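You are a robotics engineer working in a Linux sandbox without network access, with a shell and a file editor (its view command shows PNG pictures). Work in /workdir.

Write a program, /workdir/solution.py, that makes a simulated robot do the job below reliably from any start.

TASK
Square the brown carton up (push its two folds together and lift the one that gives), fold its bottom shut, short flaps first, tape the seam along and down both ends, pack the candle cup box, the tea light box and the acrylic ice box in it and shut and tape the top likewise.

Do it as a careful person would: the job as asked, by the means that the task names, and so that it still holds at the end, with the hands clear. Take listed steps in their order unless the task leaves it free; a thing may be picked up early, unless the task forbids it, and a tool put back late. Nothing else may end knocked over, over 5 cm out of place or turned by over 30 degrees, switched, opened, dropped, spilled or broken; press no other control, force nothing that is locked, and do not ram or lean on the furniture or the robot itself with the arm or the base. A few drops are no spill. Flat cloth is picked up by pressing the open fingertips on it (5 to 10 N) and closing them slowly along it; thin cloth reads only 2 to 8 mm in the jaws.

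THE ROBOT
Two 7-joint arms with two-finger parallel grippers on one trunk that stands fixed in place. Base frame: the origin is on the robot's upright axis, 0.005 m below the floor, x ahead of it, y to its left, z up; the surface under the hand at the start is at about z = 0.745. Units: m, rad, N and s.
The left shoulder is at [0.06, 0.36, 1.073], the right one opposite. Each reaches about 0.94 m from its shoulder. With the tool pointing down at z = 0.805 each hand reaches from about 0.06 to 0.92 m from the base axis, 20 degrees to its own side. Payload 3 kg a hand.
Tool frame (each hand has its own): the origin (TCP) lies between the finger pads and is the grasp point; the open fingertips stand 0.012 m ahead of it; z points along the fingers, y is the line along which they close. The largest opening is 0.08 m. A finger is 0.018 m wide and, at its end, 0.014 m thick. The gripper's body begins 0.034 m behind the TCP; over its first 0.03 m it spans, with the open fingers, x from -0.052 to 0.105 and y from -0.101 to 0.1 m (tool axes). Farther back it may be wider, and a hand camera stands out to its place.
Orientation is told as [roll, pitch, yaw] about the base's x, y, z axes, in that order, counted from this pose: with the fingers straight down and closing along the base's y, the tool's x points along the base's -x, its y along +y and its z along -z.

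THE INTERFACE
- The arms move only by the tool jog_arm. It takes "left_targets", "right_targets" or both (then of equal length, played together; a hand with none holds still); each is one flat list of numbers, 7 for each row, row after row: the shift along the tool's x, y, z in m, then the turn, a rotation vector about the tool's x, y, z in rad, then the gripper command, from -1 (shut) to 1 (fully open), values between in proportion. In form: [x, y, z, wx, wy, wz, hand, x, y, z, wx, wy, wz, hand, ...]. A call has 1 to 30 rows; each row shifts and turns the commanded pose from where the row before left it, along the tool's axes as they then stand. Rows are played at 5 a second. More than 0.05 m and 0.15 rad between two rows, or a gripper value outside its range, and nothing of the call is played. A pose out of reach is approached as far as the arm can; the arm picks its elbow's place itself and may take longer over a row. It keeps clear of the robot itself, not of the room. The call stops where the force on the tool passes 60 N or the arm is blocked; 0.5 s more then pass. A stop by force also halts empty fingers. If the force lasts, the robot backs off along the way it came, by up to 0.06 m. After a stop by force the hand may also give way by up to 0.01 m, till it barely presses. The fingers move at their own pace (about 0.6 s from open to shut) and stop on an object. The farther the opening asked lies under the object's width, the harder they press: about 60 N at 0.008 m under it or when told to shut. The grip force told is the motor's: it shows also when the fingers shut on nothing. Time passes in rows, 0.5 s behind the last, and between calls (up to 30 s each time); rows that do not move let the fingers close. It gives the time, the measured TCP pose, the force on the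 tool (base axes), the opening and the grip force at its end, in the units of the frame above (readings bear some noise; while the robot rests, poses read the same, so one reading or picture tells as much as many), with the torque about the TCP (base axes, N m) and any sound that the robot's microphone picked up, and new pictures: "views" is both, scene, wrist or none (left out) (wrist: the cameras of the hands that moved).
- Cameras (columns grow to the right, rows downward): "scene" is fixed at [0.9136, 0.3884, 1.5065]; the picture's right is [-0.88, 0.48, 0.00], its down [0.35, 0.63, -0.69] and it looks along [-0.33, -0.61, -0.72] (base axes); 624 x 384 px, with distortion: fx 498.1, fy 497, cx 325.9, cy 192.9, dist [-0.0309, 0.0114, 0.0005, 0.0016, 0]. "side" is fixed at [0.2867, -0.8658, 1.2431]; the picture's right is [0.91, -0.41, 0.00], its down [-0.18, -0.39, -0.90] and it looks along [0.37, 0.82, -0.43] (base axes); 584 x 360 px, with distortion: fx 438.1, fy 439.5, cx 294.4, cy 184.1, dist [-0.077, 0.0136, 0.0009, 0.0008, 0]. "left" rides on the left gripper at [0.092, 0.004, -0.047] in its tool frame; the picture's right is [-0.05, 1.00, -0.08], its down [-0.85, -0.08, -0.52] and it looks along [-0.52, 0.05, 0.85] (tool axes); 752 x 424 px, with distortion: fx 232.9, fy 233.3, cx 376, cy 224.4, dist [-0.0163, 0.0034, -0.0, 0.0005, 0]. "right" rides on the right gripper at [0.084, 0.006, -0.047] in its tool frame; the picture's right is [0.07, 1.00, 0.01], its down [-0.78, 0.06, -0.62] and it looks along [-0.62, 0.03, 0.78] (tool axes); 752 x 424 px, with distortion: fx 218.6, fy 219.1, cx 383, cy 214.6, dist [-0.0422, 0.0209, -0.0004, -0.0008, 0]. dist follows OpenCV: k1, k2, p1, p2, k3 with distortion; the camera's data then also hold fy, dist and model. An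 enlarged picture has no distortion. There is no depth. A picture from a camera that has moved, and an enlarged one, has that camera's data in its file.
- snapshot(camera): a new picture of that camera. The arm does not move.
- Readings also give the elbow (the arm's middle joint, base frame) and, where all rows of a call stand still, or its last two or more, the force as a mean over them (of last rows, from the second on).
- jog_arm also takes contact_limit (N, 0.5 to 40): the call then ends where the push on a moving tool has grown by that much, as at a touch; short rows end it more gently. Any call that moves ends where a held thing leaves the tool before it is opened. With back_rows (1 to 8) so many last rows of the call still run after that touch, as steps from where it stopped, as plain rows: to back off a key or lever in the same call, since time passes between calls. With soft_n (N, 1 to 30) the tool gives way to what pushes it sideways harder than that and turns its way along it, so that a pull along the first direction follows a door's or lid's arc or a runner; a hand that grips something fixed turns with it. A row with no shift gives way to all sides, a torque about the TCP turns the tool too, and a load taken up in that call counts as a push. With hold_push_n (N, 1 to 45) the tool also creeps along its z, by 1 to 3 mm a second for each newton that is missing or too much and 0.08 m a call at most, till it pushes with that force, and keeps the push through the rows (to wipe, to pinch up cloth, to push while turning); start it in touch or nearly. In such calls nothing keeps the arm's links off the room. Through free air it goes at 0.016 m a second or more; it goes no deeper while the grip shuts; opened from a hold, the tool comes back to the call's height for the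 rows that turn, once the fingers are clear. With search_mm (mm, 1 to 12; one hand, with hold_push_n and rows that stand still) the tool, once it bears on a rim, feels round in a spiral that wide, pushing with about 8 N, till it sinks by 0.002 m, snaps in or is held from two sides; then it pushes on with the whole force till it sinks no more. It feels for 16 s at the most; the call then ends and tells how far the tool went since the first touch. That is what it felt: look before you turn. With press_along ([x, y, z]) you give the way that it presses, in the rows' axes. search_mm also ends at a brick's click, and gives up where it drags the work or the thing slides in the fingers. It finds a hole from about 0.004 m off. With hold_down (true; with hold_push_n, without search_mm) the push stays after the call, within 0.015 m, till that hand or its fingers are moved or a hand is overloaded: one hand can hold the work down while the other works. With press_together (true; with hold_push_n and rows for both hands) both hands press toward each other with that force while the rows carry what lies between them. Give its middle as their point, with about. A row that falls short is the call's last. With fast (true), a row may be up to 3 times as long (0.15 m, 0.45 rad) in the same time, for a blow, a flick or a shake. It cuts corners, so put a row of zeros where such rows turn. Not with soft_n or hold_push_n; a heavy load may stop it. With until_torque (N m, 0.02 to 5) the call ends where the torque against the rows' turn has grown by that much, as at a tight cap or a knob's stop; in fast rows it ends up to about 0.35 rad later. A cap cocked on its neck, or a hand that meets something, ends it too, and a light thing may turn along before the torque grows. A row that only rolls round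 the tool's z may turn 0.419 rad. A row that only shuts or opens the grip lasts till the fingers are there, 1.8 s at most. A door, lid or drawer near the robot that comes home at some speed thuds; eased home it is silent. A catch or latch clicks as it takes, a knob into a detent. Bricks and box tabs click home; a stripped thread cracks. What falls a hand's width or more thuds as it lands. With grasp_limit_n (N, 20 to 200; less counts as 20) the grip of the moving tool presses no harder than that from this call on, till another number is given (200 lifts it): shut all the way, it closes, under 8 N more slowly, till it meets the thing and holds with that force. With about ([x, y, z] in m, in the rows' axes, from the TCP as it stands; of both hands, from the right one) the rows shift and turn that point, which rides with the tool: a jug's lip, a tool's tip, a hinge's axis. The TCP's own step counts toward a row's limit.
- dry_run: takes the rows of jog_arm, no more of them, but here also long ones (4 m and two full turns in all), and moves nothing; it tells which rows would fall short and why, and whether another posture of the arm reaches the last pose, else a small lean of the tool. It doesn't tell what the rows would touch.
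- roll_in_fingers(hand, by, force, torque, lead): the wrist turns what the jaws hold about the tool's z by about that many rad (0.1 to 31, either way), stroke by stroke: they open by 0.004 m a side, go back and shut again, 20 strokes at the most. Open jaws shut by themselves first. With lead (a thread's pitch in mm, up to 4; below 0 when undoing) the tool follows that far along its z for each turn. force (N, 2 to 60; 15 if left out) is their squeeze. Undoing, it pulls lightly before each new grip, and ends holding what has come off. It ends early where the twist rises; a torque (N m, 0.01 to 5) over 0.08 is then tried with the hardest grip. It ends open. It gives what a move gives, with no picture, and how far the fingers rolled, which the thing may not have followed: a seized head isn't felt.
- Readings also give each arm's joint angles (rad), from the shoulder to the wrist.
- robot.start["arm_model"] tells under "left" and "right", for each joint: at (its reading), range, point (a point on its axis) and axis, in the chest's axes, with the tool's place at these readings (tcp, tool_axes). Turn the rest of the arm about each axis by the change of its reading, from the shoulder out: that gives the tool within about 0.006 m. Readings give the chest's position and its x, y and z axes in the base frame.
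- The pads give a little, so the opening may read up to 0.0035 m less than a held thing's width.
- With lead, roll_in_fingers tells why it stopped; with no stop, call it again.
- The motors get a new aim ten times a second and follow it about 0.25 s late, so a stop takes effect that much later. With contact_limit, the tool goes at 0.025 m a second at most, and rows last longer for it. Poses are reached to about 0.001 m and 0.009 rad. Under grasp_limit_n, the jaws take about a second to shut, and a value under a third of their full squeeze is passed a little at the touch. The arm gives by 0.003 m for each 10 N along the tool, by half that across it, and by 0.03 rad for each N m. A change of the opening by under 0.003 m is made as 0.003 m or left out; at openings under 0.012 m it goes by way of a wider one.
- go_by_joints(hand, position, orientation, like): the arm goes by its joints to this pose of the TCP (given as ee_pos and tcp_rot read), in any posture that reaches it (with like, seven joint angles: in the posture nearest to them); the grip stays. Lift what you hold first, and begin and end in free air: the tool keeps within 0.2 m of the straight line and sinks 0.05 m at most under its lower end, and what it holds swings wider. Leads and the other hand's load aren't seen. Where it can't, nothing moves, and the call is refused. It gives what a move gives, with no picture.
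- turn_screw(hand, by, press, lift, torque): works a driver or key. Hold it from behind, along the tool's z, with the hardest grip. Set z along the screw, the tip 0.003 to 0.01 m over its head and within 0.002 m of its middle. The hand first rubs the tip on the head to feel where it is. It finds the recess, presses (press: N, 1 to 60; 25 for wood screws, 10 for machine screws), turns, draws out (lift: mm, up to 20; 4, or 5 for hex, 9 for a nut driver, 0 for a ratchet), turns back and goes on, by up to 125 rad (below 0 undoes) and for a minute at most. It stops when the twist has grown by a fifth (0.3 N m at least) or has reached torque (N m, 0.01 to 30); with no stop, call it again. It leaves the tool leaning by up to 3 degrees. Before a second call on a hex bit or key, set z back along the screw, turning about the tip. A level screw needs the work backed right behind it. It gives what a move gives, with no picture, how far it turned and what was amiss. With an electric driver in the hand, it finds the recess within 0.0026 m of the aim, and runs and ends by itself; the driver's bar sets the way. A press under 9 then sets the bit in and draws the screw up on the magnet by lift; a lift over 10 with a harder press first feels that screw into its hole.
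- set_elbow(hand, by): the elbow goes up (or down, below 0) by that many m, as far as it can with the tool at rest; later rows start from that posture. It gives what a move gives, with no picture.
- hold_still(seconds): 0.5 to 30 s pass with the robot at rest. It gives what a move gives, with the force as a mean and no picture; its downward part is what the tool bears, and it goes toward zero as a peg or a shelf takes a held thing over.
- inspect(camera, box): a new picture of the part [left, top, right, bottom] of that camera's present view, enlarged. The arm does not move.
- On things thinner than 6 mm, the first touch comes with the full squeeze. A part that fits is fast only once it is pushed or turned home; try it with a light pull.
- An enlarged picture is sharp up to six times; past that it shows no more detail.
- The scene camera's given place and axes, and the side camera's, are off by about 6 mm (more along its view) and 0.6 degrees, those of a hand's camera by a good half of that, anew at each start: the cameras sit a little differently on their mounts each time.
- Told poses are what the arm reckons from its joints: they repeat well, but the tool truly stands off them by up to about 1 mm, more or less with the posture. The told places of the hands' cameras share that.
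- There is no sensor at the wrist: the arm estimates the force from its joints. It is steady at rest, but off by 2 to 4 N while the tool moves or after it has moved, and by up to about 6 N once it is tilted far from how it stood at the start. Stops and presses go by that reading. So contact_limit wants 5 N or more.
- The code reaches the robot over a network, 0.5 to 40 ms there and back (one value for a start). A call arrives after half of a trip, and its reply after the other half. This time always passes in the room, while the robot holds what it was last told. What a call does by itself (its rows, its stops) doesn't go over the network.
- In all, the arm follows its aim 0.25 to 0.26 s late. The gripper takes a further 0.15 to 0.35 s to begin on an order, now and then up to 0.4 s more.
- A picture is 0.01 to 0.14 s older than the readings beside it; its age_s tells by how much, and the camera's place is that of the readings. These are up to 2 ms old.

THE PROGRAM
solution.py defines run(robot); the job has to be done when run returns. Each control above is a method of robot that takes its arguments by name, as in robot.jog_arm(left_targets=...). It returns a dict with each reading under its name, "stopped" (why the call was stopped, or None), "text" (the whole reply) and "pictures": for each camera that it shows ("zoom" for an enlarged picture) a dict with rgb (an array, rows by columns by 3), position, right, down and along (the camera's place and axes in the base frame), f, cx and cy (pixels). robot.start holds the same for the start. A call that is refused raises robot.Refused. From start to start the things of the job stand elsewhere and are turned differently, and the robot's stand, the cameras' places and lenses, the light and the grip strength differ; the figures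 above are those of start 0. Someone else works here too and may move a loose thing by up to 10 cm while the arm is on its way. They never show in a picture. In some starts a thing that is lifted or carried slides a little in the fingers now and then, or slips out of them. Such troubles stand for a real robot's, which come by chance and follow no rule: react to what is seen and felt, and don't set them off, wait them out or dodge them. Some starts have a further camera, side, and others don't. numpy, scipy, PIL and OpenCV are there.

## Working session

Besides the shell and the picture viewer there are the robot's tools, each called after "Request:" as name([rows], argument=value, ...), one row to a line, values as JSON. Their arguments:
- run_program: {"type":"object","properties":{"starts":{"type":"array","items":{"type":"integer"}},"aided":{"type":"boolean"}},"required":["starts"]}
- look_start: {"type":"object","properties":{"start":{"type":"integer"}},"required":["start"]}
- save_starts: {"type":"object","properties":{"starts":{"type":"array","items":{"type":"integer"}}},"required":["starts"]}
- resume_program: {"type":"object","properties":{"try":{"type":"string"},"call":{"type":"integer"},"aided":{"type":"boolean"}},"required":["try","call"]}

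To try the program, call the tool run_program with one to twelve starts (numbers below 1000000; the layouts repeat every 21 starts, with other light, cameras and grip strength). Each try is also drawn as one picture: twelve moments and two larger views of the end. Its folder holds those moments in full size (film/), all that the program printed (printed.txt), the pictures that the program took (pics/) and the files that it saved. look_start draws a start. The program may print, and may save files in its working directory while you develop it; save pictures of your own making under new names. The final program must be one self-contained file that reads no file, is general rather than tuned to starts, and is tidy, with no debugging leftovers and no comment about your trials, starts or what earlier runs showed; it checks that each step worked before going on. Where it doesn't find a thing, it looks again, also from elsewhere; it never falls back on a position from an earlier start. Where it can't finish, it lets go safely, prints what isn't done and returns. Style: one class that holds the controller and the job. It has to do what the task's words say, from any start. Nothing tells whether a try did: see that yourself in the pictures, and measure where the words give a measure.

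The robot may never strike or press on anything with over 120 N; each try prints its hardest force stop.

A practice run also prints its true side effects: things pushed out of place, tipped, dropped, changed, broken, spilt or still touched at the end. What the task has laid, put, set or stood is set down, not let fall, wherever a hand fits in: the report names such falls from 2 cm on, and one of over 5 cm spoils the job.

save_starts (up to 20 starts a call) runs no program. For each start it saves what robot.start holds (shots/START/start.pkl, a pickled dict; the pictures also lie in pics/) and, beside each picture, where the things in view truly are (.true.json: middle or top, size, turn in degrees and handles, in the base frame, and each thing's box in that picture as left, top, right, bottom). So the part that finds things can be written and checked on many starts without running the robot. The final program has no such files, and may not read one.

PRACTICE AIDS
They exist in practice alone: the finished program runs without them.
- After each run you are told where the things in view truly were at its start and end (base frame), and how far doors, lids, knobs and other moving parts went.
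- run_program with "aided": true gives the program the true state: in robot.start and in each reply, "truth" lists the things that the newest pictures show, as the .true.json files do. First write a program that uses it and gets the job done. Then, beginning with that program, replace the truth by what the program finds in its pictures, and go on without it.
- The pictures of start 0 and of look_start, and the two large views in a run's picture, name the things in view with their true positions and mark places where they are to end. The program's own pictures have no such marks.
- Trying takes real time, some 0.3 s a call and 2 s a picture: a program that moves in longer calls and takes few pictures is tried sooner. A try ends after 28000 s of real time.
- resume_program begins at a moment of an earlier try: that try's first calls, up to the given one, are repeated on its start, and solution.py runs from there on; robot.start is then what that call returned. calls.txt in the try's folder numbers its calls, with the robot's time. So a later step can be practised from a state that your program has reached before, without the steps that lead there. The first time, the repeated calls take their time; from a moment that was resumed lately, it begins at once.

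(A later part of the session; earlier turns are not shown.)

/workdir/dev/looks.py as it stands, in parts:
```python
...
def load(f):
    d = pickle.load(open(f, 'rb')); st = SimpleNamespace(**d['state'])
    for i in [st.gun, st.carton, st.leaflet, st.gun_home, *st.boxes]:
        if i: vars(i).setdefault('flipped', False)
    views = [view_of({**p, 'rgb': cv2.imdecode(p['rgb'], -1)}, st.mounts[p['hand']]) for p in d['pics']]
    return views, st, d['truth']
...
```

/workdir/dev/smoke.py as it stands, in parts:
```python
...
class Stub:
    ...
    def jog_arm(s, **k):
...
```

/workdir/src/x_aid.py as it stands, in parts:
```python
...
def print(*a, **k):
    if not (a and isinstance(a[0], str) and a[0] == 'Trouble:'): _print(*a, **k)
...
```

```bash
cd /workdir && head -c 5000 runs/131_start156/log.txt | cut -c1-200; head -20 runs/131_start156/calls.txt | tr '\n' ';'
```

```text
  [11] ['stopped in row 10 (left hand']
== 12 step 1 survey t=53
12 work: [ 0.56 -0.16  0.  ] {True: 10, False: -90} []
14 found: candle cup box at [ 0.457 -0.112  0.763] 132.0 support 0.92
17 approach: candle cup box at [ 0.457 -0.112  0.763] 132.0 | there at [ 0.458 -0.109  0.763] 132.0 | gain 0.00 support 0.68
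20 closed: [-1.   0.7  3.5]
23 load: candle cup box at [ 0.833 -0.62   0.82 ] 0.0 pitch -0.2 shift [-3.4 -0.   2.8] support 0.88 gap 0.0517 3 N
25 lowered: [ 0.     -0.0003 -0.0023] L[-0.3 -0.1 -2.3] R[ 0.1 -1.4 -2.5] | 
30 found: tea light box at [ 0.515 -0.031  0.761] 112.5 support 0.88
33 approach: tea light box at [ 0.515 -0.031  0.761] 112.5 | there at [ 0.517 -0.031  0.761] 112.5 | gain 0.00 support 0.54
36 closed: [-1.5  1.1  5.6]
39 load: tea light box at [0.636 0.134 0.819] 0.0 pitch 0.0 shift [ 0.2 -0.   2.2] support 0.65 gap 0.0416 6 N
41 lowered: [ 0.0004  0.0004 -0.0018] L[-1.1 -1.4 -0.9] R[ 1.9 -0.5  0.1] | 
47 found: acrylic ice box at [0.64  0.015 0.762] 115.3 support 0.86
51 approach: acrylic ice box at [0.64  0.015 0.762] 115.3 | there at [0.643 0.017 0.762] 116.0 | gain 0.18 support 0.21
51 trouble:  L[-1.1 -0.5 -2.7] R[ 1.1 -0.4  1.2] | 
TROUBLE require:86 < approach:1159 < take:1400 < bring:1495 < clear_away:1516 < make_room:1528 < make_room_to_open:1545 the acrylic ice box has been moved
56 found: carton at [ 0.707 -0.216  0.745] -78.5 ang 2.0 support 0.46
56 work: [ 0.56 -0.16  0.  ] {True: 10, False: -90} []
59 found: acrylic ice box at [0.582 0.028 0.762] 117.5 support 0.88
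63 approach: acrylic ice box at [0.582 0.028 0.762] 117.5 | there at [0.583 0.026 0.762] 116.7 | gain -0.00 support 0.71
  [66] ['stopped in row 4 (right hand): the held thing left the tool; the commanded pose is now the measured one']
67 closed: [-1.3  1.   6.5]
70 load: acrylic ice box at [ 0.388 -0.032  0.819] 0.0 pitch -1.0 shift [ 0.6 -0.   2.5] support 0.65 gap 0.0497 7 N
72 lowered: [ 0.0004  0.0001 -0.0022] L[ 0.6 -1.5  0.7] R[ 0.6 -1.5 -1.7] | 
== 75 step 2 make_room_to_open t=231
77 found: carton at [ 0.707 -0.216  0.745] -78.4 ang 2.0 support 0.45
80 approach: carton at [ 0.707 -0.216  0.745] -78.4 ang 2.0 | there at [ 0.708 -0.218  0.745] -78.6 ang 2.0 | gain 0.01 support 0.34
  [82] ['stopped in row 8 (right hand']
83 slid: 0.0759 L[-0.2 -1.9 -0.5] R[ 3.5 -2.5 13. ] | 
86 found: carton at [ 0.582 -0.121  0.745] -48.8 ang 2.0 support 0.45
88 approach: carton at [ 0.582 -0.121  0.745] -48.8 ang 2.0 | there at [ 0.586 -0.12   0.745] -50.0 ang 2.0 | gain 0.00 support 0.30
94 opened:  L[-1.7 -0.7 -1.3] R[ 4.6 -0.3 -0.2] | 
99 found: carton at [ 0.572 -0.109  0.745] -48.9 ang 2.6 support 0.46
99 trouble:  L[-2.3 -1.1 -0.7] R[0.9 0.3 2.6] | 
TROUBLE require:86 < open_up:1651 the carton stays flat
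104 found: carton at [ 0.572 -0.108  0.745] -48.9 ang 2.6 support 0.45
106 found: carton at [ 0.571 -0.108  0.745] -48.8 ang 2.7 support 0.45
109 approach: carton at [ 0.571 -0.108  0.745] -48.8 ang 2.7 | there at [ 0.577 -0.11   0.745] -49.2 ang 2.0 | gain 0.00 support 0.40
  [111] ['stopped in row 8 (right hand']
112 slid: 0.1195 L[-0.4 -1.2 -0.3] R[ 0.2  1.8 13.2] | 
115 found: carton at [ 0.582 -0.117  0.745] -49.0 ang 2.6 support 0.46
117 approach: carton at [ 0.582 -0.117  0.745] -49.0 ang 2.6 | there at [ 0.586 -0.114  0.745] -48.9 ang 1.2 | gain -0.00 support 0.31
123 opened:  L[-0.6 -0.6  2.9] R[ 0.8 -3.4 -0.5] | 
128 found: carton at [ 0.569 -0.1    0.745] -48.6 ang 2.5 support 0.46
128 trouble:  L[-1.3 -1.5 -0.2] R[ 0.6 -0.7  0.2] | 
TROUBLE require:86 < open_up:1651 the carton stays flat
133 found: carton at [ 0.57  -0.1    0.745] -48.7 ang 2.7 support 0.46
135 found: carton at [ 0.569 -0.1    0.745] -48.6 ang 2.8 support 0.47
138 approach: carton at [ 0.569 -0.1    0.745] -48.6 ang 2.8 | there at [ 0.573 -0.1    0.745] -48.8 ang 2.1 | gain 0.00 support 0.34
  [140] ['stopped in row 8 (right hand']
141 slid: 0.119 L[-2.   1.3 -0.2] R[ 0.6  2.1 14.4] | 
144 found: carton at [ 0.582 -0.117  0.745] -48.7 ang 2.5 support 0.46
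146 approach: carton at [ 0.582 -0.117  0.745] -48.7 ang 2.5 | there at [ 0.584 -0.116  0.745] -49.9 ang 1.8 | gain -0.00 support 0.31
152 opened:  L[-1.  -1.9  1.9] R[ 2.1  0.2 -1.1] | 
157 found: carton at [ 0.57  -0.102  0.745] -48.3 ang 2.5 support 0.46 twist left 0.72
157 trouble:  L[-1.  -0.8 -1.5] R[ 1.1  0.4 -0.9] |  twist left 0.72
TROUBLE require:86 < open_up:1651 the carton stays flat
162 found: carton at [ 0.57  -0.101  0.745] -48.3 ang 2.6 support 0.45 twist left 0.68
164 found: carton at [ 0.569 -0.102  0.745] -48.2 ang 2.7 support 0.46 twist left 0.68
167 approach: carton at [ 0.569 -0.102  0.745] -48.2 ang 2.7 | there at [ 0.573 -0.102  0.745] -48.4 ang 2.2 | gain 0.00 support 0.35
  [169] ['stopped in row 7 (right hand']
170 slid: 0.119 L[ 0.1 -1.8 -1.3] R[-0.5  2.4 12.2] | 
173 found: carton at [ 0.581 -0.119  0.745] -48.4 ang 2.6 support 0.45 twist left 0.67
175 approach: carton at [ 0.581 -0.119  0.745] -48.4 ang 2.6 | there at [ 0.584 -0.116  0.745] -48.3 
1 1.6 s jog_arm;2 2.7 s jog_arm;3 5.4 s jog_arm;4 7.3 s jog_arm;5 10.3 s jog_arm;6 11.4 s jog_arm;7 14.5 s jog_arm;8 15.6 s jog_arm;9 21.4 s jog_arm;10 44.7 s jog_arm;11 47.2 s jog_arm;12 52.6 s jog_arm;13 66.7 s jog_arm;14 67.8 s jog_arm;15 73.2 s jog_arm;16 78.3 s jog_arm;17 79.5 s jog_arm;18 82.2 s jog_arm;19 85.1 s jog_arm;20 86.5 s jog_arm;
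```

```bash
cd /workdir && for d in runs/131_*; do echo $d $(head -1 $d/log.txt) $(grep -m2 lowered $d/log.txt | cut -c1-90); done; ls runs/131_start156 runs/131_start156/pics | head -60; cat dev/mk.sh dev/retry.py dev/t_one.py
```

```text
runs/131_start150 [11] ['stopped in row 11 (right han'] 25 lowered: [ 0.0003 0.0006 -0.002 ] L[-0.6 -0.5 -0.7] R[ 0.7 0.5 -2.9] | 52 lowered: [ 0.0004 -0.0007 -0.0017] L[ 0.1 -1.4 -0.3] R[ 0.3 -0.3 -2.7] |
runs/131_start154 [11] ['stopped in row 13 (left hand'] 26 lowered: [ 0.0005 -0.0006 0.0019] L[-1.7 0.2 3.4] R[0. 1.3 0.2] | 43 lowered: [-0.0002 -0.0002 -0.0015] L[0.5 0.6 0. ] R[ 1. -0.9 0.9] |
runs/131_start155 [11] ['stopped in row 9 (right hand'] 26 lowered: [ 0.0002 0.0002 -0.0023] L[-1.1 -1.6 0.2] R[-0.2 -0.7 -0.2] | 44 lowered: [ 0.0009 0.0001 -0.0017] L[ 1.1 -0.6 -1. ] R[ 2.1 0. -2.4] |
runs/131_start156 [11] ['stopped in row 10 (left hand'] 25 lowered: [ 0. -0.0003 -0.0023] L[-0.3 -0.1 -2.3] R[ 0.1 -1.4 -2.5] | 41 lowered: [ 0.0004 0.0004 -0.0018] L[-1.1 -1.4 -0.9] R[ 1.9 -0.5 0.1] |
runs/131_start157 [11] ['stopped in row 14 (left hand'] 25 lowered: [ 0.0003 0.0005 -0.001 ] L[ 0. -1.2 0.6] R[0.1 0.7 0.5] | 41 lowered: [ 0.0006 0. -0.0016] L[ 1.2 -0.5 -2.1] R[-0.1 0.4 0.3] |
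runs/131_start158 [11] ['stopped in row 9 (left hand)'] 25 lowered: [ 0.0006 -0.0002 -0.0019] L[-2.2 0.9 0.8] R[ 0.2 1.3 -1.1] | 42 lowered: [ 0.0002 -0.0001 -0.0008] L[-0.6 1.6 -0.1] R[ 0.5 -1. 0.2] |
runs/131_start159 [11] ['stopped in row 10 (left hand'] 25 lowered: [ 0.0005 -0.0006 -0.0001] L[-2.1 -0.3 4. ] R[-0.3 0.7 0.5] | 43 lowered: [0.0012 0.001 0.0005] L[-1.9 0. 5.3] R[-1. 2.2 1. ] |
runs/131_start160 [11] ['stopped in row 9 (left hand)'] 26 lowered: [-0.0004 -0.0003 -0.0008] L[1.1 0.2 1.5] R[ 0.7 -0.3 0.6] | 43 lowered: [ 0.0007 -0.0006 -0.0012] L[-0.5 0.9 0.9] R[ 0.1 -0.1 1.4] |
runs/131_start161 [11] ['stopped in row 11 (right han'] 25 lowered: [ 0. -0. -0.0022] L[ 1.7 -0.1 1. ] R[ 0.3 1.8 -1.4] | 42 lowered: [ 0.001 0.0001 -0.0011] L[ 0.3 0.1 -0.5] R[-0.8 2.1 -0.3] |
runs/131_start162 [11] ['stopped in row 14 (right han'] 26 lowered: [ 0.0004 -0.0005 -0.0001] L[-0.2 1.1 3. ] R[ 1.6 -0.4 0.9] | 43 lowered: [-0.0001 0.0006 -0.0001] L[-0.6 0.4 -0.3] R[ 1. -0.7 3.5] |
runs/131_start163 [11] ['stopped in row 12 (left hand'] 49 lowered: [ 0.0004 0.0008 -0.0008] L[0.4 1.9 1.8] R[ 2. -2.4 -0.8] | 66 lowered: [0.0004 0.0007 0.0001] L[ 0.7 -0.3 -0.4] R[ 1.1 -2. 1.9] |
runs/131_start164 [11] ['stopped in row 12 (left hand'] 25 lowered: [-0.0001 0.0003 -0.0014] L[-1.5 0.3 0.4] R[ 0.4 -0.9 -0.9] | 42 lowered: [ 0.0006 0.0008 -0.0014] L[-1.3 1.1 -1.2] R[2.7 1.2 2.4] |
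runs/131_start156:
calls.txt
film
film.png
log.txt
look_104.pkl
look_106.pkl
look_109.pkl
look_115.pkl
look_117.pkl
look_128.pkl
look_133.pkl
look_135.pkl
look_138.pkl
look_14.pkl
look_144.pkl
look_146.pkl
look_157.pkl
look_162.pkl
look_164.pkl
look_167.pkl
look_17.pkl
look_173.pkl
look_175.pkl
look_186.pkl
look_191.pkl
look_193.pkl
look_196.pkl
look_202.pkl
look_205.pkl
look_216.pkl
look_23.pkl
look_30.pkl
look_33.pkl
look_39.pkl
look_47.pkl
look_51.pkl
look_56.pkl
look_59.pkl
look_63.pkl
look_70.pkl
look_77.pkl
look_80.pkl
look_86.pkl
look_88.pkl
look_99.pkl
pics
printed.txt
solution.py
state_12.pkl
state_75.pkl

runs/131_start156/pics:
000_left.json
000_left.png
000_right.json
000_right.png
000_scene.json
000_scene.png
000_side.json
#!/bin/bash
# usage: mk.sh test.py [run call]
cd /workdir; cat src/[a-w]_*.py src/x_aid.py "$1" > solution.py
if [ -n "$2" ]; then python3 -c "
import sys,zlib,base64,glob
f=glob.glob('runs/$2/**/state_$3.pkl',recursive=True)[0]
print('BASE=$3;STATE=%r'%base64.b64encode(zlib.compress(open(f,'rb').read())))" >> solution.py; else echo "BASE=0;STATE=None" >> solution.py; fi
python3 -m py_compile solution.py

def run(robot):
    guarded(begin(robot, True))

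def run(robot):
    s = begin(robot); s.until = s.done + 1
    log = Aided.log
    def more(s, tag, *a):
        log(s, tag, *a)
        if tag in ('braced', 'pushed'): zoom(s, 'scene', s.carton.middle + UP * 0.05, 0.16)
    Aided.log = more
    guarded(s)
```

```bash
cd /workdir && cat > solution.py <<'E'
import numpy as np
def run(robot):
    s = robot.start
    print(s['text'][:1500])
    for i in range(8):
        o = robot.jog_arm(left_targets=[0,0,0.0015,0,0,0,-0.65]+[0,0,0,0,0,0,-0.65]*3, views='both' if i==0 else 'none')
        print(o['left_ee_pos'], o['left_ft_force'])
        if o['left_ft_force'][2] > 20: break
E
```

```text
(no output)
```

Request:
resume_program(try="131_start156", call=11)

```text
start 156: the program ran to its end; ended at 58 s after 8 calls; force stops 0; side effects: none; picture: runs/132_start156/film.png
truly, at the start (base frame, m): brown carton middle [0.708, -0.217, 0.737], turned -78.0 degrees; candle cup box middle [0.46, -0.111, 0.756], turned 132.0 degrees; brown carton inside top [0.665, -0.226, 0.806], turned -78.0 degrees; tea light box middle [0.517, -0.03, 0.754], turned -67.0 degrees; acrylic ice box middle [0.641, 0.012, 0.755], turned -65.0 degrees; brown carton back bottom flap middle [0.652, -0.366, 0.745], turned to 0.0 degrees (shut 90.0, open 0.0); brown carton front bottom flap middle [0.625, -0.234, 0.737], turned to 0.0 degrees (shut 90.0, open 0.0); brown carton right bottom flap middle [0.661, -0.392, 0.739], turned to -0.0 degrees (shut 90.0, open 0.0); brown carton left bottom flap middle [0.623, -0.206, 0.743], turned to 0.0 degrees (shut 90.0, open 0.0); brown carton back wall middle [0.735, -0.349, 0.745], turned to 178.0 degrees (shut 90.0, open 0.0); brown carton right wall middle [0.741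, -0.376, 0.739], turned to 2.0 degrees (shut 90.0, open 0.0); brown carton left wall middle [0.703, -0.19, 0.743], turned to 2.0 degrees (shut 90.0, open 0.0); leaflet middle [0.935, 0.012, 0.868], turned -41.0 degrees; brown carton back top flap middle [0.819, -0.332, 0.745], turned to 0.0 degrees (shut 90.0, open 0.0); brown carton right top flap middle [0.82, -0.36, 0.739], turned to -0.0 degrees (shut 90.0, open 0.0); brown carton left top flap middle [0.782, -0.173, 0.743], turned to 0.0 degrees (shut 90.0, open 0.0)
truly, at the end (base frame, m): brown carton middle [0.708, -0.217, 0.737], turned -78.0 degrees; candle cup box middle [0.46, -0.111, 0.756], turned 132.0 degrees; brown carton inside top [0.665, -0.226, 0.806], turned -78.0 degrees; tea light box middle [0.517, -0.03, 0.754], turned -67.0 degrees; acrylic ice box middle [0.641, 0.012, 0.755], turned -65.0 degrees; brown carton left wall middle [0.703, -0.19, 0.743], turned to 2.0 degrees (shut 90.0, open 0.0); brown carton left bottom flap middle [0.623, -0.206, 0.743], turned to 0.0 degrees (shut 90.0, open 0.0); brown carton left top flap middle [0.782, -0.173, 0.743], turned to 0.0 degrees (shut 90.0, open 0.0); brown carton front bottom flap middle [0.625, -0.234, 0.737], turned to 0.0 degrees (shut 90.0, open 0.0); brown carton front top flap middle [0.792, -0.2, 0.737], turned to 0.0 degrees (shut 90.0, open 0.0); brown carton back wall middle [0.735, -0.349, 0.745], turned to 178.0 degrees (shut 90.0, open 0.0); brown carton back bottom flap middle [0.652, -0.366, 0.745], turned to 0.0 degrees (shut 90.0, open 0.0); leaflet middle [0.935, 0.012, 0.868], turned -41.0 degrees; brown carton back top flap middle [0.819, -0.332, 0.745], turned to 0.0 degrees (shut 90.0, open 0.0); brown carton right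 wall middle [0.741, -0.376, 0.739], turned to 2.0 degrees (shut 90.0, open 0.0); brown carton right bottom flap middle [0.661, -0.392, 0.739], turned to -0.0 degrees (shut 90.0, open 0.0)
truly, parts that move: brown carton back bottom flap turns from 90 (shut) to 0 (open) degrees: 0 at the start, 0 to 0 on the way, 0 at the end; brown carton front bottom flap turns from 90 (shut) to 0 (open) degrees: 0 at the start, 0 to 0 on the way, 0 at the end; brown carton right bottom flap turns from 90 (shut) to 0 (open) degrees: -0 at the start, -0 to -0 on the way, -0 at the end; brown carton left bottom flap turns from 90 (shut) to 0 (open) degrees: 0 at the start, 0 to 0 on the way, 0 at the end; brown carton back wall turns from 90 (shut) to 0 (open) degrees: 178 at the start, 178 to 178 on the way, 178 at the end; brown carton right wall turns from 90 (shut) to 0 (open) degrees: 2 at the start, 2 to 2 on the way, 2 at the end; brown carton left wall turns from 90 (shut) to 0 (open) degrees: 2 at the start, 2 to 2 on the way, 2 at the end; brown carton back top flap turns from 90 (shut) to 0 (open) degrees: 0 at the start, 0 to 0 on the way, 0 at the end
time: 47.2
left_ee_pos: [0.6607, -0.0805, 0.7539]
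left_tcp_rot: [-0.002, 0.002, -1.051]
left_ft_force: [-1.5, -0.8, -0.6]
left_moment: [0.04, -0.06, -0.11]
left_finger_gap: 0.014
left_finger_force: 0.1
left_joint angles: [0.384, 1.103, 0.36, 1.229, -0.417, 0.883, -0.225]
left_elbow: [0.3431, 0.215, 1.1469]
right_ee_pos: [0.4501, -0.6001, 1.0732]
right_tcp_rot: [0.0, -0.005, 0.002]
right_ft_force: [1.2, -1.6, -0.3]
right_moment: [0.23, 0.25, -0.09]
right_finger_gap: 0.0799
right_finger_force: 0.1
right_joint angles: [-0.487, -0.271, -0.061, 2.361, -0.016, 1.045, -0.539]
right_elbow: [0.053, -0.3621, 1.4002]
left joints allow a turn about the tool's z of: [3.665, -2.618]
chest position: [0.0001, 0.0001, 1.073]
chest axes: [[1.0, 0.0, 0.0], [0.0, 1.0, 0.0], [0.0, 0.0, 1.0]]
stopped in row 10 (left hand): the force on the tool changed by as much as was asked; the commanded pose now lies on the row's line, as far along as the tool got
[0.6607, -0.0803, 0.7524] [-0.9, -0.8, 0.2]
[0.6607, -0.0806, 0.7512] [-1.6, -1.2, 0.3]
[0.6608, -0.0804, 0.7491] [0.1, -1.2, -0.3]
[0.6607, -0.0808, 0.7482] [1.1, -1.2, 0.8]
[0.6608, -0.0803, 0.7474] [-0.4, 0.1, 2.8]
[0.6608, -0.0802, 0.7474] [-2.3, 1.4, 6.8]
[0.6608, -0.0802, 0.7474] [-3.2, 2.0, 8.6]
[0.6608, -0.0802, 0.7474] [-4.9, 3.5, 12.3]
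```

```bash
cd /workdir && tail -32 runs/131_start162/log.txt | cut -c1-170 | head -24; echo; grep -n "" runs/131_start163/log.txt | tail -62 | head -34 | cut -c1-200; echo; tail -32 runs/131_start164/log.txt | head -14 | cut -c1-170
```

```text
381 found: acrylic ice box at [ 0.772 -0.042  0.764] 47.9 support 0.87
384 approach: acrylic ice box at [ 0.772 -0.042  0.764] 47.9 | there at [ 0.765 -0.042  0.764] 48.9 | gain 0.69 support 0.13
384 trouble:  L[ 0.9  0.9 -0.1] R[ 1.3 -0.7  1.1] | 
TROUBLE require:86 < approach:1159 < take:1400 < set_in:1857 < pack:1865 the acrylic ice box has been moved
389 found: carton at [ 0.552 -0.093  0.797] -259.8 ang 90.7 support 0.51
389 carton: at [ 0.552 -0.093  0.797] -259.7 ang 90.7 folds [-49. -38. -51. -48.] || 
392 found: acrylic ice box at [0.961 0.061 0.764] 94.3 support 0.23
394 found: acrylic ice box at [ 0.716 -0.037  0.764] 99.1 support 0.33
396 found: acrylic ice box at [ 0.698 -0.036  0.764] 49.0 support 0.44
396 trouble:  L[ 0.6  1.6 -0.6] R[ 0.1 -0.8 -0.4] | 
TROUBLE find:1150 < clear_away:1510 < set_in:1852 < pack:1865 the acrylic ice box is not to be seen
401 found: carton at [ 0.552 -0.093  0.797] -259.7 ang 90.7 support 0.52
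401 carton: at [ 0.552 -0.093  0.797] -259.7 ang 90.7 folds [-49. -38. -51. -48.] || 
404 found: acrylic ice box at [0.971 0.053 0.769] 93.5 support 0.24
406 found: acrylic ice box at [ 0.716 -0.036  0.764] 100.0 support 0.31
408 found: acrylic ice box at [ 0.698 -0.036  0.764] 48.7 support 0.47
408 trouble:  L[-0.3  2.5 -1.6] R[ 1.3 -0.7  1.1] | 
TROUBLE find:1150 < clear_away:1510 < set_in:1852 < pack:1865 the acrylic ice box is not to be seen
413 found: carton at [ 0.552 -0.093  0.797] -259.7 ang 90.9 support 0.52
413 carton: at [ 0.552 -0.093  0.797] -259.7 ang 90.9 folds [-49. -38. -51. -48.] || 
416 found: acrylic ice box at [0.961 0.061 0.764] 98.1 support 0.21
418 found: acrylic ice box at [ 0.715 -0.036  0.764] 101.0 support 0.33
420 found: acrylic ice box at [ 0.698 -0.036  0.764] 48.7 support 0.44
420 trouble:  L[0.7 0.4 0.2] R[ 0.5 -0.4  0.5] | 

115:  [230] ['heard: snap']
116:230 roll: [ -0.1007   0.002  -42.    ] [-0.1069 -0.0019] R[-3.6 -4.4 -2.9] L[-0.6 -1.1 17.1]
117:231 roll: [ -0.13   0.01 -42.  ] [-0.1299  0.0087] R[ 5.1 -5.1 -4.4] L[-1.2 -0.8 17.3]
118:235 roll: [ -0.13   0.15 -10.  ] [-0.1289  0.1487] R[ 3.1 -4.5 -3.6] L[ 1.3  0.7 -1.2]
119:239 load: tape gun at [ 0.647 -0.435  0.824] 0.0 pitch -0.2 shift [ 0.  -0.   0.9] support 0.71 gap 0.0220 44 N
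120:241 lowered: [ 0.0004 -0.0009 -0.0003] L[ 0.5  0.2 -0.9] R[ 0.9 -3.   0.4] | 
121:246 found: carton at [0.609 0.019 0.856] -179.1 ang 88.4 support 0.45
122:251 taped: [0.36 0.36 0.36 0.37 0.37 0.37 0.38 0.38 0.38 0.39 0.39 0.39 0.39 0.39 0.39 0.4  0.4  0.31 0.32 0.3  0.35 0.34 0.32]
123:== 251 step 12 tape t=743
124:255 found: tape gun at [ 0.647 -0.434  0.766] -41.5 support 0.81
125:== 255 step 13 ready_gun t=751
126:257 approach: carton at [0.609 0.019 0.856] -179.1 ang 88.4 | there at [0.609 0.018 0.856] -179.4 ang 88.2 | gain 0.00 support 0.45
127:261 clasped: 20.6113 L[ 0.6 11.1 -0.6] R[  2.6 -14.9  -0.2] | 
128:264 turned:  L[2.1 9.6 8.2] R[  0.8 -17.7   7.1] | 
129:268 found: carton at [0.609 0.018 0.79 ] -178.8 ang 91.4 support 0.48
130:268 carton: at [0.609 0.018 0.79 ] -178.8 ang 91.4 folds [-0.  1. -2.  0.] || 
131:== 268 step 14 turn_over t=786
132:270 approach: carton at [0.609 0.018 0.79 ] -178.8 ang 91.4 | there at [0.611 0.018 0.79 ] -178.8 ang 91.4 | gain 0.00 support 0.51
133:279 found: carton at [0.607 0.014 0.79 ] -179.0 ang 91.5 support 0.58
134:279 carton: at [0.607 0.014 0.79 ] -179.0 ang 91.5 folds [ -0. -52.  -2. -51.] || 
135:== 279 step 15 splay t=813
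136:282 approach: carton at [0.607 0.014 0.79 ] -179.0 ang 91.5 | there at [0.607 0.014 0.79 ] -179.3 ang 91.7 | gain -0.00 support 0.65 twist left 0.61
137:293 found: carton at [0.608 0.015 0.79 ] -260.1 ang 91.6 support 0.57
138:293 carton: at [0.608 0.015 0.79 ] -260.1 ang 91.6 folds [ -1. -52.   1. -48.] || 
139:== 293 step 16 swivel t=848
140:295 approach: carton at [0.608 0.015 0.79 ] -260.1 ang 91.6 | there at [0.608 0.015 0.79 ] -260.1 ang 91.6 | gain 0.00 support 0.55
141:304 found: carton at [0.608 0.014 0.79 ] -260.1 ang 91.7 support 0.65 twist right 0.81
142:304 carton: at [0.608 0.014 0.79 ] -260.1 ang 91.7 folds [-49. -52. -52. -48.] || 
143:== 304 step 17 splay t=877
144:308 found: candle cup box at [ 0.863 -0.02   0.758] 79.7 support 0.77 twist right 0.82
145:311 approach: candle cup box at [ 0.863 -0.02   0.758] 79.7 | there at [ 0.863 -0.018  0.758] 79.8 | gain 0.00 support 0.93
146:  [312] ['right hand out of reach, approached as far as the arm can: row 5 (row 5: the arm is stretched; short by 0.01 m and 0.0 rad)'] [0.1 1.5 0.5 0.5 0.1 0.9 1.8]
147:312 trouble:  L[ 0.7  1.6 -0.1] R[ 2.2 -3.   0.3] | 
148:TROUBLE require:86 < tow:1346 < slide:1386 < bring:1497 < clear_away:1520 < set_in:1852 < pack:1865 the fingers met something beside the candle cup box

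420 approach: tape gun at [ 0.481 -0.535  0.759] 53.5 | there at [ 0.479 -0.534  0.759] 53.4 | gain 0.00 support 0.58
  [424] ['heard: thud', 'stopped in row 4 (right hand): the held thing left the tool; the commanded pose is now the measured one']
424 trouble:  L[-1.2  1.7 -3.3] R[ 1.3  1.4 -2.3] | 
TROUBLE require:86 < home:1024 < swing_gun:1564 < lay_strip:1985 < tape:2004 stopped in row 4 (right hand): the held thing left the tool; the commanded pose is now the me
429 found: carton at [0.559 0.016 0.784] -539.5 ang 91.8 support 0.56 twist right 0.70
429 carton: at [0.559 0.016 0.784] -539.5 ang 91.8 folds [85. 47. 85. 40.] || 
432 found: tape gun at [ 0.483 -0.577  0.759] 68.9 support 0.40
434 found: tape gun at [ 0.481 -0.581  0.759] 69.5 support 0.43
436 found: tape gun at [ 0.483 -0.565  0.759] 73.1 support 0.40
436 trouble:  L[-1.  -0.6 -2.9] R[ 1.5  2.  -1.5] | 
TROUBLE find:1150 < clear_away:1510 < ready_gun:1597 < lay_strip:1981 < tape:2004 the tape gun is not to be seen
441 found: carton at [0.56  0.016 0.784] -539.5 ang 91.6 support 0.56 twist right 0.68
441 carton: at [0.56  0.016 0.784] -539.5 ang 91.6 folds [85. 47. 85. 40.] || 
444 found: tape gun at [ 0.482 -0.577  0.759] 69.4 support 0.39
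```

```bash
cd /workdir && cat dev/raw.py; cat > tmp/v.py <<'E'
import pickle,cv2,numpy as np,sys
ims=[]
for f in sys.argv[2:]:
    d=pickle.load(open(f,'rb'))
    for p in d['pics']: ims.append(cv2.imdecode(p['rgb'],-1)[:,:,::-1])
c=int(sys.argv[1])
while len(ims)%c: ims.append(ims[0]*0)
cv2.imwrite('tmp/a.png',np.vstack([np.hstack(ims[i:i+c]) for i in range(0,len(ims),c)]))
E
python3 tmp/v.py 2 runs/131_start162/look_{392,394,396}.pkl runs/131_start164/look_{432,434,436}.pkl
```

```text
exec(open('dev/looks.py').read())
import json
def pic(f):
    d=json.load(open(f[:-4]+'.json')); d={k:np.array(v) if isinstance(v,list) else v for k,v in d.items()}
    d['rgb']=cv2.imread(f)[...,::-1].copy(); return d
def surveyed(run,table):
    j=CartonJob.__new__(CartonJob); j.mounts={h:SimpleNamespace(error=np.zeros(6)) for h in HANDS}; j.squared=False; j.carton=None
    j.V=lambda *names:[view_of(pic('runs/%s/pics/%s.png'%(run,n)),j.mounts[n[4:]]) for n in names]
    fs=[os.path.basename(f)[:-4] for f in sorted(glob.glob('runs/%s/pics/*.png'%run)) if f[-8:-4] in('left','ight') and '000_' not in f][:8]
    j.look_round=lambda o:j.V(*fs); j.touch_table=lambda t:table; j.survey(); return j
```

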